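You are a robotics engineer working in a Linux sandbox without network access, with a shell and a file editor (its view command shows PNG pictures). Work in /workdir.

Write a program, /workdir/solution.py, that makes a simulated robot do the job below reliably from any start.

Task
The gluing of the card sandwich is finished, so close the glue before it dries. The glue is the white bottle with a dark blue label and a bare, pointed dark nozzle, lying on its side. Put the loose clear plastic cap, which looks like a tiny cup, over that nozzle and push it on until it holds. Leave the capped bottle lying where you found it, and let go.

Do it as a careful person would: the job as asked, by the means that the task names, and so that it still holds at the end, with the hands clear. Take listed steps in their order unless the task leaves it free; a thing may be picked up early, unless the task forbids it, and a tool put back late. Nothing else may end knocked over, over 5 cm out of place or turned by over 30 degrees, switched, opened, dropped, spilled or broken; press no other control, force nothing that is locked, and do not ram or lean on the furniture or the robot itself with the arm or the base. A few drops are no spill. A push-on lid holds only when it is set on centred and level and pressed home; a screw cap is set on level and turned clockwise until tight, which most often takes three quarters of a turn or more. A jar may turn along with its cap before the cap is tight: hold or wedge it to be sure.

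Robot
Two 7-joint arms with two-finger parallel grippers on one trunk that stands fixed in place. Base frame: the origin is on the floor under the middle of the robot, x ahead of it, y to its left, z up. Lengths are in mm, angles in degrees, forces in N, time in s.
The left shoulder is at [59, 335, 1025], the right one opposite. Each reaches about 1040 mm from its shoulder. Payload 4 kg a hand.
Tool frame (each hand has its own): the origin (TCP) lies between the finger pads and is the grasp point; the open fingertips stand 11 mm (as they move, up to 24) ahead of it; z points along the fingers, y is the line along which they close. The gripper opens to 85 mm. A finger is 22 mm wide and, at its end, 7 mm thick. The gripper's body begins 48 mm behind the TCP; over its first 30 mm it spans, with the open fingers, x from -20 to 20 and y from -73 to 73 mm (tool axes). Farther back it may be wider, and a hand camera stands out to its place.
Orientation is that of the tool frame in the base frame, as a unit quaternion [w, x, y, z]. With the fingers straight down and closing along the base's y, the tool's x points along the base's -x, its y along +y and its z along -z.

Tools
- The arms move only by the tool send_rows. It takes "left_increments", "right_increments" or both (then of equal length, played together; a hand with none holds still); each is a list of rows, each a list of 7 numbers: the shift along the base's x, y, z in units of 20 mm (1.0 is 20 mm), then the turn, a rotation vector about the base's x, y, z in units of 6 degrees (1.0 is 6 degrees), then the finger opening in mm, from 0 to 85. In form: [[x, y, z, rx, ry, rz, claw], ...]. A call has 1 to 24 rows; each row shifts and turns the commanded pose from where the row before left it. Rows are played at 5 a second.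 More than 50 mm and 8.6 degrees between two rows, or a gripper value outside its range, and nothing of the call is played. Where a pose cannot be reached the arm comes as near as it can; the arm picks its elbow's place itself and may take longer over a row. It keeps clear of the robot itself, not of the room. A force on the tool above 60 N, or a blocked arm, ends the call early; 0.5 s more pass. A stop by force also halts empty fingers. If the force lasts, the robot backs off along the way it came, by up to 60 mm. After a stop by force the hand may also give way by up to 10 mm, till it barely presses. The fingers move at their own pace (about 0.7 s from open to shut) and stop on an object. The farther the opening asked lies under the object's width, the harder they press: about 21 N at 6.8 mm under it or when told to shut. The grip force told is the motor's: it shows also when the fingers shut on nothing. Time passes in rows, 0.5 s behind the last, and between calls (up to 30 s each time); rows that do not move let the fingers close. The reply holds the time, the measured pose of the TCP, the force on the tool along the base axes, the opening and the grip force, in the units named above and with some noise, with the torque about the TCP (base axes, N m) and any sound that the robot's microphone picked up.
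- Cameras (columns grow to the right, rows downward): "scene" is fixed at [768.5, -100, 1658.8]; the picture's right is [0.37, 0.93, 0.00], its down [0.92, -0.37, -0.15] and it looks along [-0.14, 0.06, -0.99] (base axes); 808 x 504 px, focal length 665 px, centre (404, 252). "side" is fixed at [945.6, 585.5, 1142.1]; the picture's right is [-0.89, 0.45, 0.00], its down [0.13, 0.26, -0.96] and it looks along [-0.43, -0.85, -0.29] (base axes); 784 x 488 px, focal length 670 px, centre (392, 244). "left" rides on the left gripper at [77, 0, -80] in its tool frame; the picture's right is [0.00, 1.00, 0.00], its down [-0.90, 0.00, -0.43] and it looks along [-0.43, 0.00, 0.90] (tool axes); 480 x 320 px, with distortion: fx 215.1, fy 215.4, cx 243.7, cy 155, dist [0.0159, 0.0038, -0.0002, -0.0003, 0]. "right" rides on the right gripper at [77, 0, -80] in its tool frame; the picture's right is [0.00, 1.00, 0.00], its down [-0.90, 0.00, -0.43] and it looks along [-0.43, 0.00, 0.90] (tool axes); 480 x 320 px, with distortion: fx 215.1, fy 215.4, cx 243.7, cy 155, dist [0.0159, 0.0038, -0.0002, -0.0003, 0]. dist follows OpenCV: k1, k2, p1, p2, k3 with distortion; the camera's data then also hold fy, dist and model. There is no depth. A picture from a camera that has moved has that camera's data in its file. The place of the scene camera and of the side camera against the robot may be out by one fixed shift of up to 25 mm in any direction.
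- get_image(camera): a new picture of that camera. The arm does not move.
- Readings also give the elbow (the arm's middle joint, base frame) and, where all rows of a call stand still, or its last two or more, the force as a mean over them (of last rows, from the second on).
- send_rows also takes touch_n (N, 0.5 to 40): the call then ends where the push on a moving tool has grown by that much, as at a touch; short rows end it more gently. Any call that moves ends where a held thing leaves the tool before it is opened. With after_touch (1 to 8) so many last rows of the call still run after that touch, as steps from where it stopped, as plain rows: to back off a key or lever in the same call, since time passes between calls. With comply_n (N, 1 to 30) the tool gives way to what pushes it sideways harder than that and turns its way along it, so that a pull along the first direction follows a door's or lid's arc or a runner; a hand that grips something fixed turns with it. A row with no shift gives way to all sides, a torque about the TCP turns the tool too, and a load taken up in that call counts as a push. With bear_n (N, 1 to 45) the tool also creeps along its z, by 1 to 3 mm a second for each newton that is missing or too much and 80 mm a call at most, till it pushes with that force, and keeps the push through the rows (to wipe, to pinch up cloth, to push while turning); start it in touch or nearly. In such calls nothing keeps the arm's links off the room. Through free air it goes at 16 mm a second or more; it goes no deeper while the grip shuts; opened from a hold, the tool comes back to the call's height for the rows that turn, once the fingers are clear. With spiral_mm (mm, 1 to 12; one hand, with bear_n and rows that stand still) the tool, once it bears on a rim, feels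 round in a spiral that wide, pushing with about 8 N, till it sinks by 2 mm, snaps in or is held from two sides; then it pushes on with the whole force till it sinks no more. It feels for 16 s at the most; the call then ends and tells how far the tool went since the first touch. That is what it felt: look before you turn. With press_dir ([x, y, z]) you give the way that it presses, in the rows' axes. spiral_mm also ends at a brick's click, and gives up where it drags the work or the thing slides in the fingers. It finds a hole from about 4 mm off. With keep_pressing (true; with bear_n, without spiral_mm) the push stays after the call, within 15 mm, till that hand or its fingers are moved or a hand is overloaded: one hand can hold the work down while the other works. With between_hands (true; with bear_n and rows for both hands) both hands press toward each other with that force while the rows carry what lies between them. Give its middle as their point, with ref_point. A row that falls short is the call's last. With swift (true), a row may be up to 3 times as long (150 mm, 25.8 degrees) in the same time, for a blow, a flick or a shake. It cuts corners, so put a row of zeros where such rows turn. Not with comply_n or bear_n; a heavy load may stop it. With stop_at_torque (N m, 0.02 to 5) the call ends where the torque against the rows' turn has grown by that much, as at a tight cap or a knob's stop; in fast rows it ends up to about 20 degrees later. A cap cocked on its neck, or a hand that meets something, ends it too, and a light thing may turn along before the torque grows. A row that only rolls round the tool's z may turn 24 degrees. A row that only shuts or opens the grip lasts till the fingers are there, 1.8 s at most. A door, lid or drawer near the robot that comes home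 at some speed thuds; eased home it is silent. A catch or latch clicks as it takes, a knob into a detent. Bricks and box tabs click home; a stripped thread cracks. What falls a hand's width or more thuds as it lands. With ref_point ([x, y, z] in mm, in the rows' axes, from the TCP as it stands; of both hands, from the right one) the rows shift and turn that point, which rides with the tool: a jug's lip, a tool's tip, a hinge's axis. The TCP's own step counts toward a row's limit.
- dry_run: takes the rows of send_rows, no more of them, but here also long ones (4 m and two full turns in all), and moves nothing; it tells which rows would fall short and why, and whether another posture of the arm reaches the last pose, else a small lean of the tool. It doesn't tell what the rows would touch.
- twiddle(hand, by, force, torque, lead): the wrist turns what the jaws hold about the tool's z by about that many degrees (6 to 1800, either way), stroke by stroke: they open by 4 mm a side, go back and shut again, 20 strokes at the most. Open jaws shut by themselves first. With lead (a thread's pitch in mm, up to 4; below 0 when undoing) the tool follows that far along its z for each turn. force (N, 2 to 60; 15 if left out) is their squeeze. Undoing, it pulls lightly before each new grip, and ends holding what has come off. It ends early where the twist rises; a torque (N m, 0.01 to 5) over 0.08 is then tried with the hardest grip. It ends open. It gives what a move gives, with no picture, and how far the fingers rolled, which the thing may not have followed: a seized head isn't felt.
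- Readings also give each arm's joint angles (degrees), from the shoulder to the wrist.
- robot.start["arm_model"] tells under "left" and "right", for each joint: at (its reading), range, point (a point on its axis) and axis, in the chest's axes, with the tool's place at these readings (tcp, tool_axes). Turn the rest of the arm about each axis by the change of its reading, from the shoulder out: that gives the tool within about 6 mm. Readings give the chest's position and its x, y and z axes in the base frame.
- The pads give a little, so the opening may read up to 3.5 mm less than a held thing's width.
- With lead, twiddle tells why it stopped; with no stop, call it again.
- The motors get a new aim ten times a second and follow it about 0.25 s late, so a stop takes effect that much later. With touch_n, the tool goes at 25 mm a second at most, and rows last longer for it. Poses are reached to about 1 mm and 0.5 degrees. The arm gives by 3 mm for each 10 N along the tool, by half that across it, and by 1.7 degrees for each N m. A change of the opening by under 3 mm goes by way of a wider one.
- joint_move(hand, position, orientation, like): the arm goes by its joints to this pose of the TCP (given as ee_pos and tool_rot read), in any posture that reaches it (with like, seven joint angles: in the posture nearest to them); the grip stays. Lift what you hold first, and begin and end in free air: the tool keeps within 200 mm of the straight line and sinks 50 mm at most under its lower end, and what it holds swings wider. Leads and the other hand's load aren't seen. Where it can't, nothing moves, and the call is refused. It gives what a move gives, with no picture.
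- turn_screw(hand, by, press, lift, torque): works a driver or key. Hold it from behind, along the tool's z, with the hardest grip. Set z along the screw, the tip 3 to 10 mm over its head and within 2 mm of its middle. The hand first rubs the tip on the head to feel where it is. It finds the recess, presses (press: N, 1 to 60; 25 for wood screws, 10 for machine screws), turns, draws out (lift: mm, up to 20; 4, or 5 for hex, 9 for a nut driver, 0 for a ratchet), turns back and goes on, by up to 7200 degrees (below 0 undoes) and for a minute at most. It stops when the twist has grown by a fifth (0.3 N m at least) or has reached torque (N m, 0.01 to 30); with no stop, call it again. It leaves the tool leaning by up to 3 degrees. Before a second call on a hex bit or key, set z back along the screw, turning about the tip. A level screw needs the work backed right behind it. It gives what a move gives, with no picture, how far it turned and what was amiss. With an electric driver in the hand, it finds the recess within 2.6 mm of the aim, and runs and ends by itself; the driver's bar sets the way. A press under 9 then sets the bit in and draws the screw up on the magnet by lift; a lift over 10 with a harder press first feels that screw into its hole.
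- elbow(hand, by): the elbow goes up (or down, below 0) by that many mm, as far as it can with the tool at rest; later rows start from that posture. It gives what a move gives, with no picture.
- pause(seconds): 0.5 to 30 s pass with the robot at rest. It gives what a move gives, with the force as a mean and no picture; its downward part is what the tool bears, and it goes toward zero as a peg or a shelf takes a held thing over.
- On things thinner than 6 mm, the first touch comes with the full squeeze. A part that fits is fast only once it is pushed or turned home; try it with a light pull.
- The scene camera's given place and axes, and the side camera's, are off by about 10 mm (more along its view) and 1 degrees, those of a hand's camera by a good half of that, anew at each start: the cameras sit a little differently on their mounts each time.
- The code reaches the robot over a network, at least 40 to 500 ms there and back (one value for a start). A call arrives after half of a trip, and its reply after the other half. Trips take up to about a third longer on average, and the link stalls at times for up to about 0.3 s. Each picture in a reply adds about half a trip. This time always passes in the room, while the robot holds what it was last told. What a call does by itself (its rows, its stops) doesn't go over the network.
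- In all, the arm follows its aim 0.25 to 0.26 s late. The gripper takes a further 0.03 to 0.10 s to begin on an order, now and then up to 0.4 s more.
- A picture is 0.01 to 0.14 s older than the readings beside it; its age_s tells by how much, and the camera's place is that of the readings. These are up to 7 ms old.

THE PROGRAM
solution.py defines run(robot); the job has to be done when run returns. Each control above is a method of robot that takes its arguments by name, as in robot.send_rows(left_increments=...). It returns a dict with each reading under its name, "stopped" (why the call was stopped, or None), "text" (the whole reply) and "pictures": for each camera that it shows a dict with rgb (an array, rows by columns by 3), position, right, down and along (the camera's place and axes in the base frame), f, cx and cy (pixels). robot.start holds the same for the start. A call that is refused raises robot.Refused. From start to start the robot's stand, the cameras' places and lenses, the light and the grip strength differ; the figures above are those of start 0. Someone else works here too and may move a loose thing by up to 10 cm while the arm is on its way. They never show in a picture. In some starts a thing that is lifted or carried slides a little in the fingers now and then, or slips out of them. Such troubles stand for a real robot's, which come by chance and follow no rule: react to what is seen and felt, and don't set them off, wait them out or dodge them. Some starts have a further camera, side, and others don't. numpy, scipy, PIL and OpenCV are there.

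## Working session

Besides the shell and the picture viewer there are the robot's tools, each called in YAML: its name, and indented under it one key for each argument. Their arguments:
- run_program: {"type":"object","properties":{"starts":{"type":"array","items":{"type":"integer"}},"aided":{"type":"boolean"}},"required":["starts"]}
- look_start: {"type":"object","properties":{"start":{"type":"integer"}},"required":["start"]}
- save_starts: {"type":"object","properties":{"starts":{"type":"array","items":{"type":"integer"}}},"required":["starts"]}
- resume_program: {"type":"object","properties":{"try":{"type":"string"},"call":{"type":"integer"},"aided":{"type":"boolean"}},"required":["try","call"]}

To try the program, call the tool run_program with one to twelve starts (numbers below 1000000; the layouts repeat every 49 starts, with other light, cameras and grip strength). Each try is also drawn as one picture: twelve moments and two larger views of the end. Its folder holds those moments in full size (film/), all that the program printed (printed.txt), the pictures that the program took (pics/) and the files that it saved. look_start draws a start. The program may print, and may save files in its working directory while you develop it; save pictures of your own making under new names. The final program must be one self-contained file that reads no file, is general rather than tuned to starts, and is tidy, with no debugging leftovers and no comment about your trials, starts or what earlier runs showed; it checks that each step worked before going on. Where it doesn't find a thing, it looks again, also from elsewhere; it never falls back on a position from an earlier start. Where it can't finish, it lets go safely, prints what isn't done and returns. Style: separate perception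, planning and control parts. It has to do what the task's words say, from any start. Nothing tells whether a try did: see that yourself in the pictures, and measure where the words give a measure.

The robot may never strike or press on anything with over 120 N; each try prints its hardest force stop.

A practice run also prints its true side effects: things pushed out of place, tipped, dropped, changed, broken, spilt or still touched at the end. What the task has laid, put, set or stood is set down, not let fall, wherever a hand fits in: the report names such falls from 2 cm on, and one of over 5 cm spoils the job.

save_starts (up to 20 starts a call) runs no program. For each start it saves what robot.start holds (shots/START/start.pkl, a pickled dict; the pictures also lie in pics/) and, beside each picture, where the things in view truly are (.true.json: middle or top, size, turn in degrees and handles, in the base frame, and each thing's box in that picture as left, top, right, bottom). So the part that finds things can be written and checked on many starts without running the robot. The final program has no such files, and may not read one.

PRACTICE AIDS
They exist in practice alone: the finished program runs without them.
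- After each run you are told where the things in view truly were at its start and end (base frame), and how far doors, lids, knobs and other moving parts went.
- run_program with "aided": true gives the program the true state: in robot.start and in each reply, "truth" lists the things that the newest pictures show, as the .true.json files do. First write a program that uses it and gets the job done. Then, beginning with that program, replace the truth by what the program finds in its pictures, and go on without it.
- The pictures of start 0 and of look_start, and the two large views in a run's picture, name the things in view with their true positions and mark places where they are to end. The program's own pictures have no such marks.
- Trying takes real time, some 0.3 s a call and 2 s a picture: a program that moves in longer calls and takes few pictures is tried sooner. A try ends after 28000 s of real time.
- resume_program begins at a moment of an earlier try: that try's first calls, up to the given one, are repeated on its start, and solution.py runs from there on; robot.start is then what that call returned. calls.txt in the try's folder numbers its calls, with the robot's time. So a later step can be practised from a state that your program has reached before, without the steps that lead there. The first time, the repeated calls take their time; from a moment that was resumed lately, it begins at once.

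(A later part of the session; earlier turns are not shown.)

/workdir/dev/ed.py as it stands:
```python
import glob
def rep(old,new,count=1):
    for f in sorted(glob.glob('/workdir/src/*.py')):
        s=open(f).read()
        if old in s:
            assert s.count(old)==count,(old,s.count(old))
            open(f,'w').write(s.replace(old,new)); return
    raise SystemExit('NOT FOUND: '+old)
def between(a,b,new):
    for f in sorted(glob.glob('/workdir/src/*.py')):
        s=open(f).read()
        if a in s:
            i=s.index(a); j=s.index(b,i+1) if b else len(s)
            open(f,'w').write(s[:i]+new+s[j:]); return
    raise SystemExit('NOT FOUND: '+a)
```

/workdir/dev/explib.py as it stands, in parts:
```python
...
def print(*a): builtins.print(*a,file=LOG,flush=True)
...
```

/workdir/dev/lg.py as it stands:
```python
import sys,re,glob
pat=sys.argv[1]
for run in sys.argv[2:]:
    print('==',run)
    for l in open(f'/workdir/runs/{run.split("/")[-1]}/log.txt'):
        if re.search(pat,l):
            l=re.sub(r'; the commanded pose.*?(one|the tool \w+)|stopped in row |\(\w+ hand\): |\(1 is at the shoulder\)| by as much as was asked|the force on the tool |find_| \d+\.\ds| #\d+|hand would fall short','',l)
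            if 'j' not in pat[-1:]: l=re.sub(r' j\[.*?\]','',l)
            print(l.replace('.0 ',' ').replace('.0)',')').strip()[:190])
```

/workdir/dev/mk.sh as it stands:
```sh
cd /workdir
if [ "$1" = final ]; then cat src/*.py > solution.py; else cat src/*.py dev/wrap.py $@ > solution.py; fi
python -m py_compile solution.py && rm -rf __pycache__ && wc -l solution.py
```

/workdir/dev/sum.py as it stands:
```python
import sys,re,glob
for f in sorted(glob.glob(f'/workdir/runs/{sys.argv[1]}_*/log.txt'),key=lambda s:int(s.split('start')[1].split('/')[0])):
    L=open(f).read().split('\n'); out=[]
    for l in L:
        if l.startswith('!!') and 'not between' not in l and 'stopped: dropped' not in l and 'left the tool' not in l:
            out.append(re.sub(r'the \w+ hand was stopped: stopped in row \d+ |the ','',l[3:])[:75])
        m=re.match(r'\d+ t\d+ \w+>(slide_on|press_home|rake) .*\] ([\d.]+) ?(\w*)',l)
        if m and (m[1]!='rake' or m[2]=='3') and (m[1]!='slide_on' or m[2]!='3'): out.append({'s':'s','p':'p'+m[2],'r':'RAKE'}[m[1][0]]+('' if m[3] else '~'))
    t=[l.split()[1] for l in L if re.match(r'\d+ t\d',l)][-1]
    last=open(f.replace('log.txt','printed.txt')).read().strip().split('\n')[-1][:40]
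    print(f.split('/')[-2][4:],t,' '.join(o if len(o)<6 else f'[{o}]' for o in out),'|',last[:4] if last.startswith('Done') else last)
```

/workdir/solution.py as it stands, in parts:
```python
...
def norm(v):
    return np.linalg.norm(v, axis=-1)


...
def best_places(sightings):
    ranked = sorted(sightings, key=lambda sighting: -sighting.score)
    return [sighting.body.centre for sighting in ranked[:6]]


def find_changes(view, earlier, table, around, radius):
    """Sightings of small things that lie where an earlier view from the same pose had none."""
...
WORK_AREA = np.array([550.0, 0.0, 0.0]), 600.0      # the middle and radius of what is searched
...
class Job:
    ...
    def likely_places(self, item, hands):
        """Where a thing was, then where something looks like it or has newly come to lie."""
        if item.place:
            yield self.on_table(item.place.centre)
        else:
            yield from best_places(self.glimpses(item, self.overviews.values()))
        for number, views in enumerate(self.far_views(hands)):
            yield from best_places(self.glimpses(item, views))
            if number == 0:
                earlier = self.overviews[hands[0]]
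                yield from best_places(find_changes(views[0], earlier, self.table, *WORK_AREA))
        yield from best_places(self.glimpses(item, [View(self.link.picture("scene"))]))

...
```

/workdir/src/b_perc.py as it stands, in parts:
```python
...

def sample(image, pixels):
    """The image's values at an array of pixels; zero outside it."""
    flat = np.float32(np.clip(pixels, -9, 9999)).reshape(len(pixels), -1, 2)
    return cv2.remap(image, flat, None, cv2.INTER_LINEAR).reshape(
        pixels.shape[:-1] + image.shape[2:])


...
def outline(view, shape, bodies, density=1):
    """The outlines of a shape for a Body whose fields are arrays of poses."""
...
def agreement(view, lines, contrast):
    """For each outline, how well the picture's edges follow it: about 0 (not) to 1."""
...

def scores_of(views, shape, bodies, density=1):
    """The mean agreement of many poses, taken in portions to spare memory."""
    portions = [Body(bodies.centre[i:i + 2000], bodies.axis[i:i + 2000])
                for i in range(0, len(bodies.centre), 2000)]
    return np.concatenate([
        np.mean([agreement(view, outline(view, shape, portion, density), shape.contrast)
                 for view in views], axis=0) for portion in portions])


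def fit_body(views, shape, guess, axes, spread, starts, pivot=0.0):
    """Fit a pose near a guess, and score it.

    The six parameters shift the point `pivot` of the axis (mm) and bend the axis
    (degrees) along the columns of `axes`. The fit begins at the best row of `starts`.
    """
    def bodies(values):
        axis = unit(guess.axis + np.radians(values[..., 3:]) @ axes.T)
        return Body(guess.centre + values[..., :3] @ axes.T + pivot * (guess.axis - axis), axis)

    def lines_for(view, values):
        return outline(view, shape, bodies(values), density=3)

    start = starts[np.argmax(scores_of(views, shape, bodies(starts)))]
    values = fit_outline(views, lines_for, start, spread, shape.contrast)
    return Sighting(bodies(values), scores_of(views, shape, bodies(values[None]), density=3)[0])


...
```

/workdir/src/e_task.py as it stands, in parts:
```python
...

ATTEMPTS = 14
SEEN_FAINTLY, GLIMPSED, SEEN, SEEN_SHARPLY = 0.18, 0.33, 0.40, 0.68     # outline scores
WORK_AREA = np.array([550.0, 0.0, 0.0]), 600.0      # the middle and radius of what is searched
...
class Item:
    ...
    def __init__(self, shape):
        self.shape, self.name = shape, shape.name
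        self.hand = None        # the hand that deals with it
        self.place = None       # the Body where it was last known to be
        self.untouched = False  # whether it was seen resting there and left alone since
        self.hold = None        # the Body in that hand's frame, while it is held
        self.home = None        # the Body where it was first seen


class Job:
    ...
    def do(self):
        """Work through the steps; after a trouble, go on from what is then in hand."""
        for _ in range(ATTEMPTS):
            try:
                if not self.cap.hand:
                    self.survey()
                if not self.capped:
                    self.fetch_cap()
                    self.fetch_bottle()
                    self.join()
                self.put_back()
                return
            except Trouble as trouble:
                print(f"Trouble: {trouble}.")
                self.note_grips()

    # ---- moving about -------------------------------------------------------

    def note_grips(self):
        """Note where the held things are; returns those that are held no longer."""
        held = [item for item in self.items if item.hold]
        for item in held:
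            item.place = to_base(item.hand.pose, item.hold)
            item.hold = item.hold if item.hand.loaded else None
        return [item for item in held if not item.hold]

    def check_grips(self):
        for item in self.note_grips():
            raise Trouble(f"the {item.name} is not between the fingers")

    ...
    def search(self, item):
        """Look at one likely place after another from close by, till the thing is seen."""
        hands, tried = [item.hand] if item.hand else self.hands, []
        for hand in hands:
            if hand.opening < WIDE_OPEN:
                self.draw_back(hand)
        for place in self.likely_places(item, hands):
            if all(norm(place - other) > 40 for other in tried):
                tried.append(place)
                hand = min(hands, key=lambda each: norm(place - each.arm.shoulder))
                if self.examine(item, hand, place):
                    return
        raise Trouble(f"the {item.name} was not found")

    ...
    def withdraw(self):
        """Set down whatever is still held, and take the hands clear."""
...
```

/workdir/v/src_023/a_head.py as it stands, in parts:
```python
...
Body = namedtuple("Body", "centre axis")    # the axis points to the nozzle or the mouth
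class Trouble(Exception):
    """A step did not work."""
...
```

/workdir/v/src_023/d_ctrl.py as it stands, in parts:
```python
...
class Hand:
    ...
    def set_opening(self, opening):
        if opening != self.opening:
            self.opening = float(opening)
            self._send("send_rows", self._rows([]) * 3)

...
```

run_program:
  starts: [24,25,26,27,28,29,33,5]
  aided: true

```text
start 24: the program ran to its end; ended at 222 s after 133 calls; force stops 0; side effects: none; picture: runs/027_start24/film.png
truly, at the start (base frame, mm): glue bottle middle [791.0, -213.0, 779.0], turned 155.0 degrees; clear glue cap middle [820.0, 100.0, 779.0], turned -90.0 degrees
truly, at the end (base frame, mm): glue bottle middle [792.0, -214.0, 780.0], turned 160.0 degrees; clear glue cap middle [772.0, -264.0, 781.0], turned 158.0 degrees
truly, parts that move: inner tile bottom flap turns from 180 (shut) to 0 (open) degrees: 12.1 at the start, 12.1 to 12.1 on the way, 12.1 at the end; inner tile right flap turns from 180 (shut) to 0 (open) degrees: 28.1 at the start, 28.1 to 28.1 on the way, 28.1 at the end; outer tile bottom flap turns from 180 (shut) to 0 (open) degrees: 10.1 at the start, 10.1 to 10.1 on the way, 10.1 at the end; inner tile left flap turns from 180 (shut) to 0 (open) degrees: 16.1 at the start, 16.1 to 16.1 on the way, 16.1 at the end; outer tile right flap turns from 180 (shut) to 0 (open) degrees: 14.1 at the start, 14.1 to 14.1 on the way, 14.1 at the end; outer tile left flap turns from 180 (shut) to 0 (open) degrees: 9.1 at the start, 9.1 to 9.1 on the way, 9.1 at the end; inner tile top flap turns from 180 (shut) to 0 (open) degrees: 34.1 at the start, 34.1 to 34.1 on the way, 34.1 at the end
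Trouble: the bottle is not between the fingers.
Done: the glue is closed and lies where it was found.

start 25: the program ran to its end; ended at 310 s after 215 calls; force stops 0; side effects: none; picture: runs/027_start25/film.png
truly, at the start (base frame, mm): glue bottle middle [741.0, -213.0, 779.0], turned 155.0 degrees; clear glue cap middle [770.0, 100.0, 779.0], turned -90.0 degrees
truly, at the end (base frame, mm): glue bottle middle [736.0, -212.0, 780.0], turned -22.0 degrees; clear glue cap middle [714.0, -260.0, 781.0], turned 156.0 degrees
truly, parts that move: inner tile bottom flap turns from 180 (shut) to 0 (open) degrees: 12.1 at the start, 12.1 to 12.1 on the way, 12.1 at the end; inner tile right flap turns from 180 (shut) to 0 (open) degrees: 28.1 at the start, 28.1 to 28.1 on the way, 28.1 at the end; outer tile bottom flap turns from 180 (shut) to 0 (open) degrees: 10.1 at the start, 10.1 to 10.1 on the way, 10.1 at the end; inner tile left flap turns from 180 (shut) to 0 (open) degrees: 16.1 at the start, 16.1 to 16.1 on the way, 16.1 at the end; outer tile right flap turns from 180 (shut) to 0 (open) degrees: 14.1 at the start, 14.1 to 14.1 on the way, 14.1 at the end; outer tile left flap turns from 180 (shut) to 0 (open) degrees: 9.1 at the start, 9.1 to 9.1 on the way, 9.1 at the end; inner tile top flap turns from 180 (shut) to 0 (open) degrees: 34.1 at the start, 34.1 to 34.1 on the way, 34.1 at the end
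Trouble: the left hand was stopped: dropped.
Trouble: the cap is not between the fingers.
Trouble: the cap is not between the fingers.
Trouble: the bottle is not between the fingers.
Done: the glue is closed and lies where it was found.

start 26: the program crashed; ended at 231 s after 124 calls; force stops 0; side effects: glue bottle/cap tipped; glue bottle/cap on the floor; glue bottle was pushed out of place; glue bottle is still touched; picture: runs/027_start26/film.png
truly, at the start (base frame, mm): glue bottle middle [791.0, -113.0, 779.0], turned 155.0 degrees; clear glue cap middle [820.0, 200.0, 779.0], turned -90.0 degrees
truly, at the end (base frame, mm): glue bottle middle [798.0, -493.0, 805.0], turned 4.0 degrees; ceramic drying tile middle [1010.0, -640.0, 763.0], turned -90.0 degrees; inner tile bottom flap middle [1052.0, 109.0, 763.0], turned to 12.1 degrees (shut 180.0, open 0.0); inner tile left flap middle [1089.0, 143.0, 763.0], turned to 16.1 degrees (shut 180.0, open 0.0); bread tile middle [1088.0, 108.0, 762.0], turned -91.0 degrees; outer tile bottom flap middle [1095.0, 235.0, 763.0], turned to 10.1 degrees (shut 180.0, open 0.0); inner tile right flap middle [1088.0, 74.0, 765.0], turned to 28.1 degrees (shut 180.0, open 0.0); outer tile right flap middle [1127.0, 197.0, 763.0], turned to 14.1 degrees (shut 180.0, open 0.0); inner tile top flap middle [1124.0, 108.0, 765.0], turned to 34.1 degrees (shut 180.0, open 0.0); grey craft mat middle [1100.0, 50.0, 761.0], turned -90.0 degrees; bread tile middle [1130.0, 231.0, 762.0], turned -96.0 degrees; outer tile left flap middle [1134.0, 265.0, 763.0], turned to 9.1 degrees (shut 180.0, open 0.0); paper triangle middle [1053.0, -34.0, 762.0], its own corners [[1045.0, -30.0, 762.0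], [1049.0, -47.0, 762.0], [1049.0, -47.0, 762.0], [1064.0, -25.0, 762.0]], 100% lying open; outer tile top flap middle [1166.0, 227.0, 765.0], turned to 30.1 degrees (shut 180.0, open 0.0); pale paper offcut middle [1032.0, -212.0, 760.0], its own corners [[1032.0, -193.0, 760.0], [1023.0, -224.0, 760.0], [1033.0, -228.0, 760.0], [1039.0, -202.0, 760.0]], 100% lying open; kraft paper offcut middle [1040.0, -210.0, 760.0], its own corners [[1034.0, -192.0, 760.0], [1029.0, -225.0, 760.0], [1048.0, -229.0, 760.0], [1051.0, -194.0, 760.0]], 100% lying open
truly, parts that move: inner tile bottom flap turns from 180 (shut) to 0 (open) degrees: 12.1 at the start, 12.1 to 12.1 on the way, 12.1 at the end; inner tile right flap turns from 180 (shut) to 0 (open) degrees: 28.1 at the start, 28.1 to 28.1 on the way, 28.1 at the end; outer tile bottom flap turns from 180 (shut) to 0 (open) degrees: 10.1 at the start, 10.1 to 10.1 on the way, 10.1 at the end; inner tile left flap turns from 180 (shut) to 0 (open) degrees: 16.1 at the start, 16.1 to 16.1 on the way, 16.1 at the end; outer tile right flap turns from 180 (shut) to 0 (open) degrees: 14.1 at the start, 14.1 to 14.1 on the way, 14.1 at the end; inner tile top flap turns from 180 (shut) to 0 (open) degrees: 34.1 at the start, 34.1 to 34.1 on the way, 34.1 at the end; outer tile left flap turns from 180 (shut) to 0 (open) degrees: 9.1 at the start, 9.1 to 9.1 on the way, 9.1 at the end; outer tile top flap turns from 180 (shut) to 0 (open) degrees: 30.1 at the start, 30.1 to 30.1 on the way, 30.1 at the end
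Trouble: the cap is not between the fingers.
Traceback (most recent call last):
  File "solution.py", line 1520, in run
    try: _run(robot)
         ~~~~^^^^^^^
  File "solution.py", line 1451, in run
    job.do()
    ~~~~~~^^
  File "solution.py", line 1002, in do
    self.fetch_cap()
    ~~~~~~~~~~~~~~^^
  File "solution.py", line 1275, in fetch_cap
    self.take(cap, plan)
    ~~~~~~~~~^^^^^^^^^^^
  File "solution.py", line 1222, in take
    self.search(item)
    ~~~~~~~~~~~^^^^^^
  File "solution.py", line 1134, in search
    for place in self.likely_places(item, hands):
                 ~~~~~~~~~~~~~~~~~~^^^^^^^^^^^^^
  File "solution.py", line 1126, in likely_places
    yield from best_places(self.glimpses(item, [View(self.link.picture("scene"))]))
                           ~~~~~~~~~~~~~^^^^^^^^^^^^^^^^^^^^^^^^^^^^^^^^^^^^^^^^^^
  File "solution.py", line 1112, in glimpses
    for sighting in find_resting([view], item.shape, self.table, *area)
                    ~~~~~~~~~~~~^^^^^^^^^^^^^^^^^^^^^^^^^^^^^^^^^^^^^^^
  File "solution.py", line 1499, in g
    t = _time.process_time(); r = fn(*a, **k); t = _time.process_time() - t
                                  ~~^^^^^^^^^
  File "solution.py", line 468, in find_resting
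    scores -= clutter(views, shape, places)[which.ravel()]
              ~~~~~~~^^^^^^^^^^^^^^^^^^^^^^
  File "solution.py", line 442, in clutter
    energy, clear = np.sum(sample(view.gradient, pixels) ** 2, -1), sample(view.clear, pixels)
                           ~~~~~~^^^^^^^^^^^^^^^^^^^^^^^
  File "solution.py", line 218, in sample
    return cv2.remap(image, flat, None, cv2.INTER_LINEAR).reshape(
           ~~~~~~~~~^^^^^^^^^^^^^^^^^^^^^^^^^^^^^^^^^^^^^
cv2.error: OpenCV(4.12.0) /io/opencv/modules/imgproc/src/imgwarp.cpp:1713: error: (-215:Assertion failed) dst.cols < SHRT_MAX && dst.rows < SHRT_MAX && src.cols < SHRT_MAX && src.rows < SHRT_MAX in function 'remap'

start 27: the program ran to its end; ended at 323 s after 217 calls; force stops 0; side effects: none; picture: runs/027_start27/film.png
truly, at the start (base frame, mm): glue bottle middle [841.0, -163.0, 779.0], turned 155.0 degrees; clear glue cap middle [870.0, 150.0, 779.0], turned -90.0 degrees
truly, at the end (base frame, mm): glue bottle middle [845.0, -164.0, 780.0], turned 155.0 degrees; clear glue cap middle [822.0, -212.0, 781.0], turned 155.0 degrees
truly, parts that move: inner tile bottom flap turns from 180 (shut) to 0 (open) degrees: 12.1 at the start, 12.1 to 12.1 on the way, 12.1 at the end; inner tile right flap turns from 180 (shut) to 0 (open) degrees: 28.1 at the start, 28.1 to 28.1 on the way, 28.1 at the end; outer tile bottom flap turns from 180 (shut) to 0 (open) degrees: 10.1 at the start, 10.1 to 10.1 on the way, 10.1 at the end; inner tile left flap turns from 180 (shut) to 0 (open) degrees: 16.1 at the start, 16.1 to 16.1 on the way, 16.1 at the end; outer tile right flap turns from 180 (shut) to 0 (open) degrees: 14.1 at the start, 14.1 to 14.1 on the way, 14.1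 at the end; outer tile left flap turns from 180 (shut) to 0 (open) degrees: 9.1 at the start, 9.1 to 9.1 on the way, 9.1 at the end; inner tile top flap turns from 180 (shut) to 0 (open) degrees: 34.1 at the start, 34.1 to 34.1 on the way, 34.1 at the end
Trouble: the cap is not between the fingers.
Trouble: the left hand was stopped: dropped.
Trouble: the cap sat badly between the fingers.
Trouble: the bottle is not between the fingers.
Trouble: the bottle is not between the fingers.
Done: the glue is closed and lies where it was found.

start 28: the program ran to its end; ended at 215 s after 109 calls; force stops 0; side effects: none; picture: runs/027_start28/film.png
truly, at the start (base frame, mm): glue bottle middle [741.0, -163.0, 779.0], turned 155.0 degrees
truly, at the end (base frame, mm): glue bottle middle [746.0, -166.0, 780.0], turned 156.0 degrees; clear glue cap middle [724.0, -214.0, 781.0], turned 156.0 degrees
truly, parts that move: inner tile bottom flap turns from 180 (shut) to 0 (open) degrees: 12.1 at the start, 12.1 to 12.1 on the way, 12.1 at the end; inner tile right flap turns from 180 (shut) to 0 (open) degrees: 28.1 at the start, 28.1 to 28.1 on the way, 28.1 at the end; outer tile bottom flap turns from 180 (shut) to 0 (open) degrees: 10.1 at the start, 10.1 to 10.1 on the way, 10.1 at the end; inner tile left flap turns from 180 (shut) to 0 (open) degrees: 16.1 at the start, 16.1 to 16.1 on the way, 16.1 at the end; outer tile right flap turns from 180 (shut) to 0 (open) degrees: 14.1 at the start, 14.1 to 14.1 on the way, 14.1 at the end; outer tile left flap turns from 180 (shut) to 0 (open) degrees: 9.1 at the start, 9.1 to 9.1 on the way, 9.1 at the end; inner tile top flap turns from 180 (shut) to 0 (open) degrees: 34.1 at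 the start, 34.1 to 34.1 on the way, 34.1 at the end
Trouble: the cap is not between the fingers.
Done: the glue is closed and lies where it was found.

start 29: the program ran to its end; ended at 266 s after 179 calls; force stops 0; side effects: none; picture: runs/027_start29/film.png
truly, at the start (base frame, mm): glue bottle middle [791.0, -163.0, 779.0], turned 155.0 degrees; clear glue cap middle [820.0, 150.0, 779.0], turned -90.0 degrees
truly, at the end (base frame, mm): glue bottle middle [795.0, -159.0, 780.0], turned 156.0 degrees; clear glue cap middle [773.0, -208.0, 781.0], turned -25.0 degrees
truly, parts that move: inner tile bottom flap turns from 180 (shut) to 0 (open) degrees: 12.1 at the start, 12.1 to 12.1 on the way, 12.1 at the end; inner tile left flap turns from 180 (shut) to 0 (open) degrees: 16.1 at the start, 16.1 to 16.1 on the way, 16.1 at the end; outer tile bottom flap turns from 180 (shut) to 0 (open) degrees: 10.1 at the start, 10.1 to 10.1 on the way, 10.1 at the end; inner tile right flap turns from 180 (shut) to 0 (open) degrees: 28.1 at the start, 28.1 to 28.1 on the way, 28.1 at the end; outer tile right flap turns from 180 (shut) to 0 (open) degrees: 14.1 at the start, 14.1 to 14.1 on the way, 14.1 at the end; inner tile top flap turns from 180 (shut) to 0 (open) degrees: 34.1 at the start, 34.1 to 34.1 on the way, 34.1 at the end; outer tile left flap turns from 180 (shut) to 0 (open) degrees: 9.1 at the start, 9.1 to 9.1 on the way, 9.1 at the end; outer tile top flap turns from 180 (shut) to 0 (open) degrees: 30.1 at the start, 30.1 to 30.1 on the way, 30.1 at the end
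Trouble: the left hand was stopped: dropped.
Trouble: the cap is not between the fingers.
Trouble: the cap is not between the fingers.
Trouble: the bottle is not between the fingers.
Done: the glue is closed and lies where it was found.

start 33: the program ran to its end; ended at 192 s after 118 calls; force stops 0; side effects: none; picture: runs/027_start33/film.png
truly, at the start (base frame, mm): glue bottle middle [841.0, -163.0, 779.0], turned 155.0 degrees
truly, at the end (base frame, mm): glue bottle middle [844.0, -162.0, 780.0], turned 156.0 degrees; clear glue cap middle [822.0, -211.0, 781.0], turned 156.0 degrees
truly, parts that move: inner tile bottom flap turns from 180 (shut) to 0 (open) degrees: 12.1 at the start, 12.1 to 12.1 on the way, 12.1 at the end; inner tile right flap turns from 180 (shut) to 0 (open) degrees: 28.1 at the start, 28.1 to 28.1 on the way, 28.1 at the end; outer tile bottom flap turns from 180 (shut) to 0 (open) degrees: 10.1 at the start, 10.1 to 10.1 on the way, 10.1 at the end; inner tile left flap turns from 180 (shut) to 0 (open) degrees: 16.1 at the start, 16.1 to 16.1 on the way, 16.1 at the end; outer tile right flap turns from 180 (shut) to 0 (open) degrees: 14.1 at the start, 14.1 to 14.1 on the way, 14.1 at the end; outer tile left flap turns from 180 (shut) to 0 (open) degrees: 9.1 at the start, 9.1 to 9.1 on the way, 9.1 at the end; inner tile top flap turns from 180 (shut) to 0 (open) degrees: 34.1 at the start, 34.1 to 34.1 on the way, 34.1 at the end
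Trouble: the cap is not between the fingers.
Done: the glue is closed and lies where it was found.

start 5: the program ran to its end; ended at 208 s after 116 calls; force stops 0; side effects: none; picture: runs/027_start5/film.png
truly, at the start (base frame, mm): glue bottle middle [791.0, -163.0, 779.0], turned 155.0 degrees; clear glue cap middle [820.0, 150.0, 779.0], turned -90.0 degrees
truly, at the end (base frame, mm): glue bottle middle [796.0, -163.0, 780.0], turned 155.0 degrees; clear glue cap middle [774.0, -211.0, 781.0], turned 155.0 degrees
truly, parts that move: inner tile bottom flap turns from 180 (shut) to 0 (open) degrees: 12.1 at the start, 12.1 to 12.1 on the way, 12.1 at the end; inner tile right flap turns from 180 (shut) to 0 (open) degrees: 28.1 at the start, 28.1 to 28.1 on the way, 28.1 at the end; outer tile bottom flap turns from 180 (shut) to 0 (open) degrees: 10.1 at the start, 10.1 to 10.1 on the way, 10.1 at the end; inner tile left flap turns from 180 (shut) to 0 (open) degrees: 16.1 at the start, 16.1 to 16.1 on the way, 16.1 at the end; outer tile right flap turns from 180 (shut) to 0 (open) degrees: 14.1 at the start, 14.1 to 14.1 on the way, 14.1 at the end; outer tile left flap turns from 180 (shut) to 0 (open) degrees: 9.1 at the start, 9.1 to 9.1 on the way, 9.1 at the end; inner tile top flap turns from 180 (shut) to 0 (open) degrees: 34.1 at the start, 34.1 to 34.1 on the way, 34.1 at the end
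Trouble: the bottle is not between the fingers.
Done: the glue is closed and lies where it was found.
```

```bash
cd /workdir && python dev/sum.py 027
```

```text
start5 t204 s p13 p18 p3 [DROP right put_back>set_down] | Done
start24 t219 [DROP right bring_together>hold_out_bottle] s s s s p13 p18 p3 | Done
start25 t306 [DROP left bring_together>inspect_cap] [DROP left bring_together>inspect_cap] [DROP right bring_together>hold_out_bottle] s p13 p18 p3 | Done
start26 t226 [DROP left join>bring_together] | cv2.error: OpenCV(4.12.0) /io/opencv/mod
start27 t320 [DROP left bring_together>inspect_cap] [DROP left bring_together>inspect_cap] [bring_together>inspect_cap cap sat badly between fingers] [DROP right bring_together>hold_out_bottle] [DROP right bring_together>hold_out_bottle] s p13 p3 | Done
start28 t212 [DROP left bring_together>inspect_cap] s s p13 p18 p3 | Done
start29 t262 [DROP left bring_together>inspect_cap] [DROP left bring_together>inspect_cap] [DROP right bring_together>hold_out_bottle] s p13 p3 | Done
start33 t188 [DROP left bring_together>inspect_cap] s p13 p3 | Done
```

```bash
cd /workdir && python dev/lg.py '.' runs/027_start26 | grep -v ' dry \|mount' | sed -n 24,90p | cut -c1-170; ls runs/027_start26/film
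```

```text
24 t75 reach_over>hover_over R n11 (781.6 -107 843.9) F(-0.3 -0.2 0.8) ask85 w85.2 g0.1 og28.1
25 resting bottle (790.7 -112.7 779.4) h-114 p-0 0.61 next 0.24 0.19 T(791 -113 779) y155 t90
26 t78 fetch_bottle>take R n3 (781.5 -107.3 843.4) F(0.4 0.1 -0.6) ask64 w64.4 g0.1 og28.3
27 t82 fetch_bottle>take R n16 (795.2 -100.1 791.8) F(-0.2 1.2 1.2) ask64 w63.8 g0.1 og28 4
28 t84 fetch_bottle>take R n3 (794.8 -100.5 792.2) F(0.4 0.2 1.3) ask37.3 w39.2 g5.9 og28.1
29 plan_meetings 3.4 (798.2 -35 803.2) h100 p8 zb(0.4 -0.1 -0.9) zc(0.6 -0.6 -0.5)
40 t91 bring_together>inspect_cap L n17 (757 164.7 822.4) F(0.3 -0.4 -0.3) ask32 w39.7 g28 og5.9
41 held_cap (767.5 155.6 811.5) h-80 p-30 0.74 slid(3.4 0.1 -0.8) 0.9 T(766 156 812) y-26 t59
50 t99 bring_together>hold_out_bottle R n24 (794.7 -66.1 823.4) F(0.5 -0.1 -1.5) ask37.3 w39.2 g5.3 og27.9
51 t102 bring_together>hold_out_bottle R n11 (794.2 -50.2 813.4) F(-0.1 1.2 -1.3) ask37.3 w39.2 g5.2 og28
52 held_bottle (796.7 -35.9 804.1) h100 p8 0.63 slid(-0.5 -0.2 0.7) 0.3 T(797 -35 804) y4 t82
!! DROP left join>bring_together
54 t105 join>bring_together L n7 (767.7 91.5 826.5) F(-0.8 -0.4 1.4) ask46 w45.6 g0.2 og5.6
55 t106 join>bring_together L n2 (768.4 91.9 826.7) F(0.2 -0.7 0) ask32 w31.7 g0.1 og6
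!! join>bring_together the left hand was stopped: dropped
!! bring_together>check_grips the cap is not between the fingers
56 t108 search>draw_back L n3 (768.5 91.9 826.7) F(-0.8 -0.3 0.4) ask50 w49.4 g0.1 og5.7   thud, thud
57 t110 search>draw_back L n10 (688.3 169.5 886.1) F(-0.7 0 -0.1) ask50 w49.4 g0.1 og6
58 t112 search>draw_back L n3 (688.3 169.4 886.1) F(0.3 -0.7 0.1) ask85 w85.1 g0 og5.6
60 t116 examine>make_room R n13 (794.5 -180.4 814.4) F(0.6 0.5 -0.6) ask37.3 w39.2 g5.9 og0
62 t120 search>examine L n19 (702.4 106.7 841.9) F(-0.5 0.1 0.1) ask85 w85.1 g0.1 og5.3
63 resting cap (702 153.3 780.7) h103 p3 0.15 next 0.13 0.10 T(766 156 812) y-26 t59
65 t124 search>examine L n5 (681 17.4 835) F(0.1 -0.1 -0.2) ask85 w85.1 g0.1 og5.6
66 resting cap (672.5 65.1 780.7) h19 p3 0.12 next 0.11 0.10 T(766 156 812) y-26 t59
68 t128 search>examine L n6 (673.9 116.8 826.2) F(0.5 0.9 0) ask85 w85.1 g0.1 og5.8
69 resting cap (673.6 148.6 780.6) h-116 p3 0.19 next 0.16 0.13 T(766 156 812) y-26 t59
71 t131 search>examine L n6 (742.5 188.4 836.5) F(0.1 0.9 -0.4) ask85 w85.1 g0.1 og5.5
72 resting cap (770.6 211.6 781.1) h-85 p3 0.24 next 0.12 0.12 T(766 156 812) y-26 t59
72 resting cap (742.5 104.3 780.1) h-31 p3 0.04 next 0.04 0.04 T(766 156 812) y-26 t59
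74 t138 likely_places>far_views L n9 (639.1 159.4 983.3) F(-0.5 0.6 0.1) ask85 w85.1 g0.1 og5.1
75 resting cap (713.6 232.1 780.7) h103 p3 0.23 next 0.20 0.19 T(766 156 812) y-26 t59
75 changes (876.7 -249.1)11 (820.4 -138.3)5 (777.9 -195.7)4.9 T(766 156 812) y-26 t59
77 t150 examine>make_room R n24 (795.1 -508.2 813.9) F(-0.2 0.1 -0.1) ask37.3 w39.2 g6 og0.1
78 t151 examine>make_room R n1 (795 -508.6 814.2) F(-0.2 -0.4 -1.6) ask37.3 w39.2 g5.4 og0.1
80 t155 search>examine L n17 (812.9 -202.3 841.1) F(-0.2 0.5 0.1) ask85 w85.1 g0 og5.7
81 resting cap (823.6 -153 780.6) h-172 p3 0.17 next 0.16 0.13 T(766 156 812) y-26 t59
83 t159 search>examine L n5 (767.3 -281 835.8) F(-0.1 0.3 -0.2) ask85 w85.1 g0.1 og5.6
84 resting cap (776.6 -232.4 780.7) h-173 p3 0.16 next 0.14 0.12 T(766 156 812) y-26 t59
86 t162 search>examine L n5 (786.8 -185.5 826.7) F(0.1 0.6 0) ask85 w85.1 g0.2 og5.6
87 resting cap (798.2 -230.5 780.7) h-125 p3 0.11 next 0.09 0.09 T(766 156 812) y-26 t59
89 t166 search>examine L n5 (872.5 -135.2 834.8) F(-0.1 0.7 -0.3) ask85 w85.1 g0.1 og5.1
90 resting cap (828.6 -226.9 780.7) h72 p3 0.06 next 0.05 0.03 T(766 156 812) y-26 t59
90 resting cap (830.1 -230.3 780.2) h49 p3 0.05 next 0.04 0.03 T(766 156 812) y-26 t59
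92 t174 search>examine L n7 (751.9 -95.6 840.8) F(-0.5 0.1 -0.4) ask85 w85.1 g0.1 og5
93 resting cap (765.8 -47.2 780.7) h100 p3 0.10 next 0.10 0.08 T(766 156 812) y-26 t59
95 t177 search>examine L n5 (713.2 -178.4 834.9) F(-0.5 0 1) ask85 w85.1 g0.1 og5
96 resting cap (714.4 -129.7 780.6) h7 p3 0.12 next 0.11 0.09 T(766 156 812) y-26 t59
98 t181 search>examine L n6 (727.1 -78.9 825.5) F(0 0.6 -0.5) ask85 w85.1 g0.1 og5.4
99 resting cap (729.7 -46.5 780.8) h-109 p3 0.14 next 0.13 0.11 T(766 156 812) y-26 t59
101 t184 search>examine L n6 (808.4 -25.6 836.8) F(-0.3 0.5 -1.6) ask85 w85.1 g0.1 og5.4
102 resting cap (802 -71.8 780.7) h-124 p3 0.10 next 0.08 0.08 T(766 156 812) y-26 t59
102 resting cap (772 -120.4 779.2) h-128 p3 0.06 next 0.05 0.04 T(766 156 812) y-26 t59
104 t191 search>examine L n7 (712.9 -148.5 839.9) F(0.6 0.2 0.7) ask85 w85.1 g0.1 og5.6
105 resting cap (724.2 -101 780.7) h-173 p3 0.19 next 0.13 0.11 T(766 156 812) y-26 t59
107 t194 search>examine L n5 (668.3 -226.4 835) F(0.8 -0.6 0) ask85 w85.1 g0.1 og5.6
108 resting cap (664.7 -240.5 780.8) h-180 p3 0.11 next 0.11 0.10 T(766 156 812) y-26 t59
110 t198 search>examine L n5 (690.1 -129.2 827.9) F(-0.4 -0.6 0.1) ask85 w85.1 g0.1 og5.4
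111 resting cap (669.1 -149.6 780.7) h-105 p3 0.12 next 0.11 0.10 T(766 156 812) y-26 t59
113 t201 search>examine L n5 (775.6 -82.7 834.2) F(-0.3 0 -0.1) ask85 w85.1 g0.1 og5.7
114 resting cap (823.6 -76.8 780.7) h65 p3 0.08 next 0.08 0.06 T(766 156 812) y-26 t59
114 resting cap (732.9 -174.5 779.7) h-135 p3 0.05 next 0.04 0.04 T(766 156 812) y-26 t59
116 t210 likely_places>far_views L n11 (758.9 140.7 954.2) F(0.3 0.5 -0.3) ask85 w85.1 g0 og6
117 resting cap (983.6 178.9 781.4) h-92 p3 0.22 next 0.18 0.16 T(766 156 812) y-26 t59
119 t219 likely_places>far_views L n9 (739.2 330.6 956.4) F(0.7 -0.3 0.6) ask85 w85.1 g0.1 og5.4
120 resting cap (672.6 419.1 780.8) h-139 p3 0.19 next 0.16 0.15 T(766 156 812) y-26 t59
122 t226 likely_places>far_views L n9 (860.6 179.2 974.1) F(0.9 0.1 0.3) ask85 w85.1 g0 og5.4
123 resting cap (1010.7 182.8 781.1) h-87 p3 0.28 next 0.24 0.24 T(766 156 812) y-26 t59
00_0s.png
01_15s.png
02_60s.png
03_72s.png
04_84s.png
05_105s.png
06_120s.png
07_145s.png
08_164s.png
09_184s.png
10_219s.png
11_231s.png
```

View /workdir/runs/027_start26/film.png

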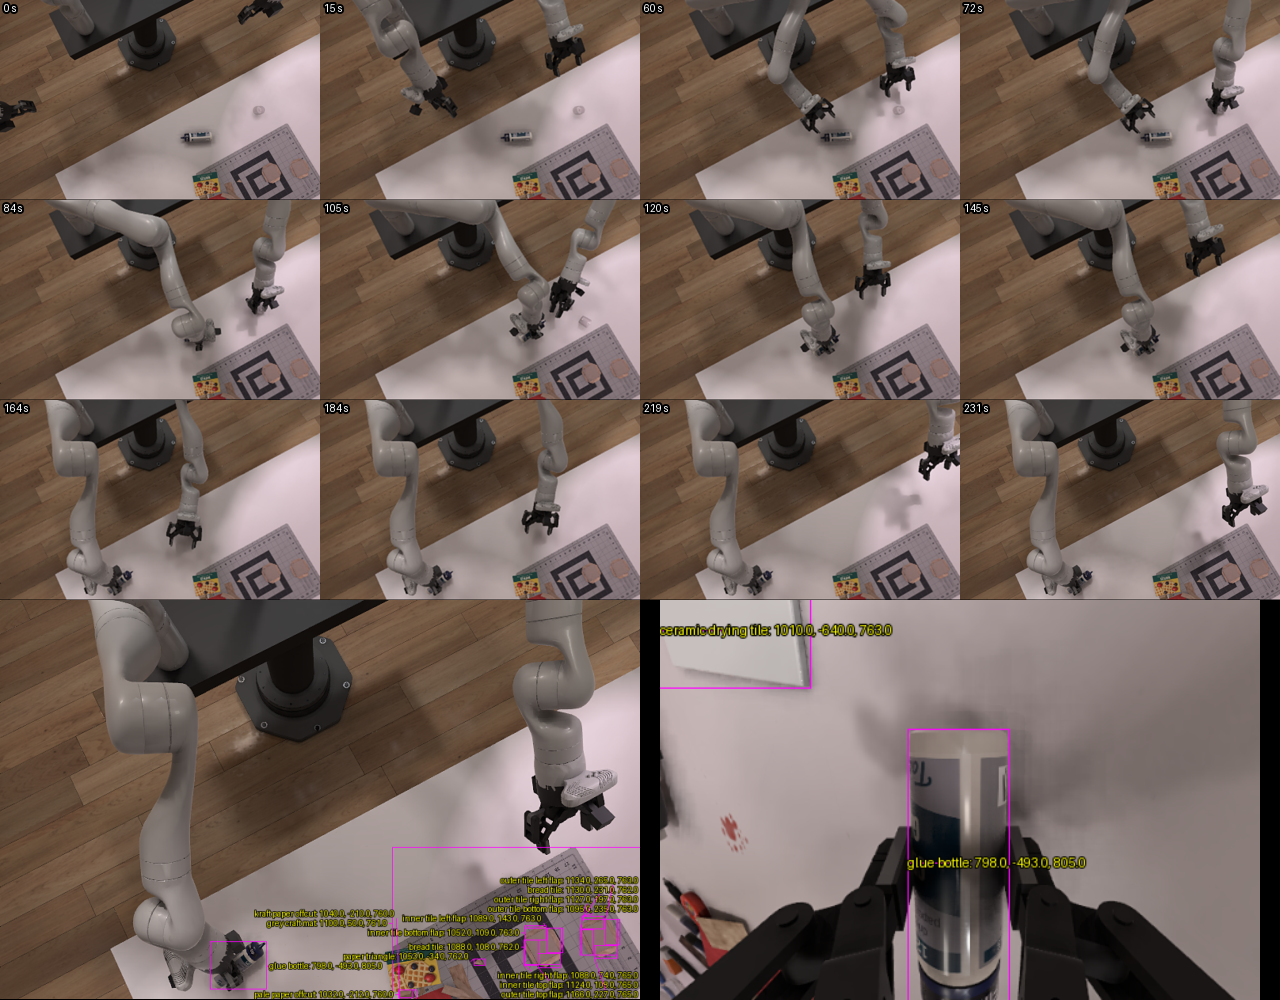

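```bash
cd /workdir && PYTHONPATH=dev python - <<'E'
from ed import *
rep('''    return cv2.remap(image, flat, None, cv2.INTER_LINEAR).reshape(
        pixels.shape[:-1] + image.shape[2:])
''','''    values = [cv2.remap(image, rows, None, cv2.INTER_LINEAR) for rows in portions(flat)]
    return np.concatenate(values).reshape(pixels.shape[:-1] + image.shape[2:])
''')
rep('''def sample(image, pixels):''','''def portions(array):
    """An array in pieces that are small enough for OpenCV and for memory."""
    return [array[first:first + 2000] for first in range(0, len(array), 2000)]


def sample(image, pixels):''')
between('def scores_of','def fit_body','''def scores_of(views, shape, bodies, density=1):
    """For each of many poses, its mean agreement with some views."""
    return np.concatenate([
        np.mean([agreement(view, outline(view, shape, Body(*some), density), shape.contrast)
                 for view in views], axis=0) for some in zip(*map(portions, bodies))])


''')
rep('''        self.home = None        # the Body where it was first seen
''','''        self.home = None        # the Body where it was first seen
        self.misses = 0         # how many searches for it have failed
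''')
rep('''ATTEMPTS = 14
''','''ATTEMPTS, SEARCHES = 14, 3      # how many may fail before the job is given up
''')
rep('''                self.note_grips()

    # ---- moving''','''                self.note_grips()
                if any(item.misses >= SEARCHES for item in self.items):
                    return

    # ---- moving''')
rep('''        raise Trouble(f"the {item.name} was not found")''','''        item.misses += 1
        raise Trouble(f"the {item.name} was not found")''')
rep('''    job.do()
    job.withdraw()
''','''    try:
        job.do()
    except Exception as fault:      # whatever goes wrong, nothing may be left in the hands
        print(f"Fault: {fault!r}.")
    job.withdraw()
''')
E
cat > dev/x_lose.py <<'E'


# ---- development: the cap is dropped and never seen again ----
_gone = [False]
_insp = Job.hold_out_bottle
def _lose(self, pose):
    _insp(self, pose); self.cap.hand.set_opening(46); _gone[0] = True; self.check_grips()
Job.hold_out_bottle = _lose
_np = Job.note_place
Job.note_place = lambda self, item, s, least: False if _gone[0] and item is self.cap else _np(self, item, s, least)
SEARCHES = 1
E
sh dev/mk.sh dev/x_lose.py
```

```text
1544 solution.py
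```

run_program:
  starts: [26]
  aided: true

```text
start 26: the program ran to its end; ended at 331 s after 174 calls; force stops 0; side effects: glue bottle/cap tipped; picture: runs/028_start26/film.png
truly, at the start (base frame, mm): glue bottle middle [791.0, -113.0, 779.0], turned 155.0 degrees; clear glue cap middle [820.0, 200.0, 779.0], turned -90.0 degrees
truly, at the end (base frame, mm): glue bottle middle [790.0, -113.0, 780.0], turned 155.0 degrees; clear glue cap middle [856.0, 108.0, 780.0], turned 154.0 degrees
truly, parts that move: inner tile bottom flap turns from 180 (shut) to 0 (open) degrees: 12.1 at the start, 12.1 to 12.1 on the way, 12.1 at the end; inner tile right flap turns from 180 (shut) to 0 (open) degrees: 28.1 at the start, 28.1 to 28.1 on the way, 28.1 at the end; outer tile bottom flap turns from 180 (shut) to 0 (open) degrees: 10.1 at the start, 10.1 to 10.1 on the way, 10.1 at the end; inner tile left flap turns from 180 (shut) to 0 (open) degrees: 16.1 at the start, 16.1 to 16.1 on the way, 16.1 at the end; outer tile right flap turns from 180 (shut) to 0 (open) degrees: 14.1 at the start, 14.1 to 14.1 on the way, 14.1 at the end; inner tile top flap turns from 180 (shut) to 0 (open) degrees: 34.1 at the start, 34.1 to 34.1 on the way, 34.1 at the end; outer tile left flap turns from 180 (shut) to 0 (open) degrees: 9.1 at the start, 9.1 to 9.1 on the way, 9.1 at the end; outer tile top flap turns from 180 (shut) to 0 (open) degrees: 30.1 at the start, 30.1 to 30.1 on the way, 30.1 at the end
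Trouble: the cap is not between the fingers.
Trouble: the cap was not found.
Not done: the cap is not on the glue bottle.
```

```bash
cd /workdir && python dev/lg.py 'likely|withdraw|!!|changes|make_room' runs/028_start26 | grep -v ' dry ' | cut -c1-150; grep 'find_resting' runs/028_start26/log.txt | awk '$3+0>6' | cut -c1-140
```

```text
== runs/028_start26
!! _lose>check_grips the cap is not between the fingers
58 t101 examine>make_room R n5 (794.5 -104.5 813.2) F(0.1 0.5 -1.7) ask37.3 w39.2 g5 og0.1
72 t132 likely_places>far_views L n9 (639 159.7 984.8) F(0.8 -0.3 0) ask85 w85.3 g0.1 og5.5
75 t146 examine>make_room R n5 (795.2 -152.7 813.2) F(-0.8 -0.1 -0.9) ask37.3 w39.2 g4.8 og0.1
87 changes (886 -202.5)17.4 (958.7 -283.1)12.8 (770 -187.3)5.1 (845.9 121.4)4.9 T(856 108 780) y154 t93
89 t175 examine>make_room R n24 (794.8 -462.4 814.2) F(0.1 0.9 -1.7) ask37.3 w39.2 g5 og0
90 t176 examine>make_room R n1 (794.6 -462.3 814) F(0.2 0.6 -0.9) ask37.3 w39.2 g5.1 og0
104 t200 examine>make_room R n7 (795.5 -544 813.1) F(0.4 -0.7 -0.8) ask37.3 w39.2 g5.4 og0
147 t251 likely_places>far_views L n11 (760.4 140.6 954.3) F(-0.3 0.4 0.3) ask85 w85.3 g0.1 og5.2
150 t259 likely_places>far_views L n9 (739.4 329.7 955.1) F(-0.8 0 -0.8) ask85 w85.3 g0 og5.8
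153 t266 likely_places>far_views L n9 (860.4 179.7 974.5) F(0.6 -0.4 0.7) ask85 w85.3 g0 og5.3
!! take>search the cap was not found
162 t308 withdraw>set_down R n24 (723.2 -292.8 808.7) F(0.2 -0.1 -0.2) ask37.3 w39.2 g5.3 og0.2
163 t312 withdraw>set_down R n16 (792.7 -98.5 804.9) F(0.5 -0.1 -1.5) ask37.3 w39.2 g5.2 og0
164 t315 withdraw>set_down R n20 (793.5 -98.6 793.4) F(-0.2 0.1 0.8) ask37.3 w39.2 g5.3 og0.1 2 11 changed
165 t316 withdraw>set_down R n2 (793.1 -99.1 793.8) F(-0.5 -0.3 -1.8) ask37.3 w39.2 g4.9 og0.1
170 t325 withdraw L n15 (499.1 249.3 994.5) F(-1.1 0 -0.1) ask85 w85.3 g0.1 og0.1
172 t328 withdraw R n13 (500.3 -250.7 995.4) F(-0.2 0.1 0.4) ask85 w85.2 g0.2 og0
  13 find_resting 6.2s cap (821.6 196.4 782.6) h26 p-90 0.48 next 0.45 0.44 T(820.0 200.0 779.0) y-90.0 t0 #13
  73 find_resting 11.6s cap (857.8 107.2 780.7) h72 p3 0.42 next 0.32 0.19 T(856.0 108.0 780.0) y154.0 t93 #73
  155 find_resting 33.6s cap (860.0 121.8 780.8) h-110 p3 0.48 next 0.36 0.31 T(856.0 108.0 780.0) y154.0 t93 #155
```

```bash
cd /workdir && PYTHONPATH=dev python - <<'E'
from ed import *
rep('''            if number == 0:
                earlier = self.overviews[hands[0]]
                yield from best_places(find_changes(views[0], earlier, self.table, *WORK_AREA))
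''','''            if number == 0 and item.place:
                changes = find_changes(views[0], self.overviews[hands[0]], self.table, *WORK_AREA)
                yield from sorted(best_places(changes), key=lambda at: norm(at - item.place.centre))
''')
E
sh dev/mk.sh final; awk 'length>100{print FILENAME": "FNR": "length}' solution.py; grep -n 'truth\|open(\|_log' solution.py; rm -rf v/src_029; cp -r src v/src_029; tail -22 solution.py
```

```text
1468 solution.py
        for hand in self.hands:
            with contextlib.suppress(Trouble):
                if hand.loaded:
                    hand.feel(-70 * UP, 2)
                if hand.opening < WIDE_OPEN:
                    self.draw_back(hand)
                self.go(hand, [resting_pose(hand.arm), shifted(hand.pose, 100 * UP)])


def run(robot):
    job = Job(robot)
    try:
        job.do()
    except Exception as fault:      # whatever goes wrong, nothing may be left in the hands
        print(f"Fault: {fault!r}.")
    job.withdraw()
    if not job.capped:
        print("Not done: the cap is not on the glue bottle.")
    elif not job.returned:
        print("Not done: the capped bottle was not seen lying where it was found.")
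    else:
        print("Done: the glue is closed and lies where it was found.")
```

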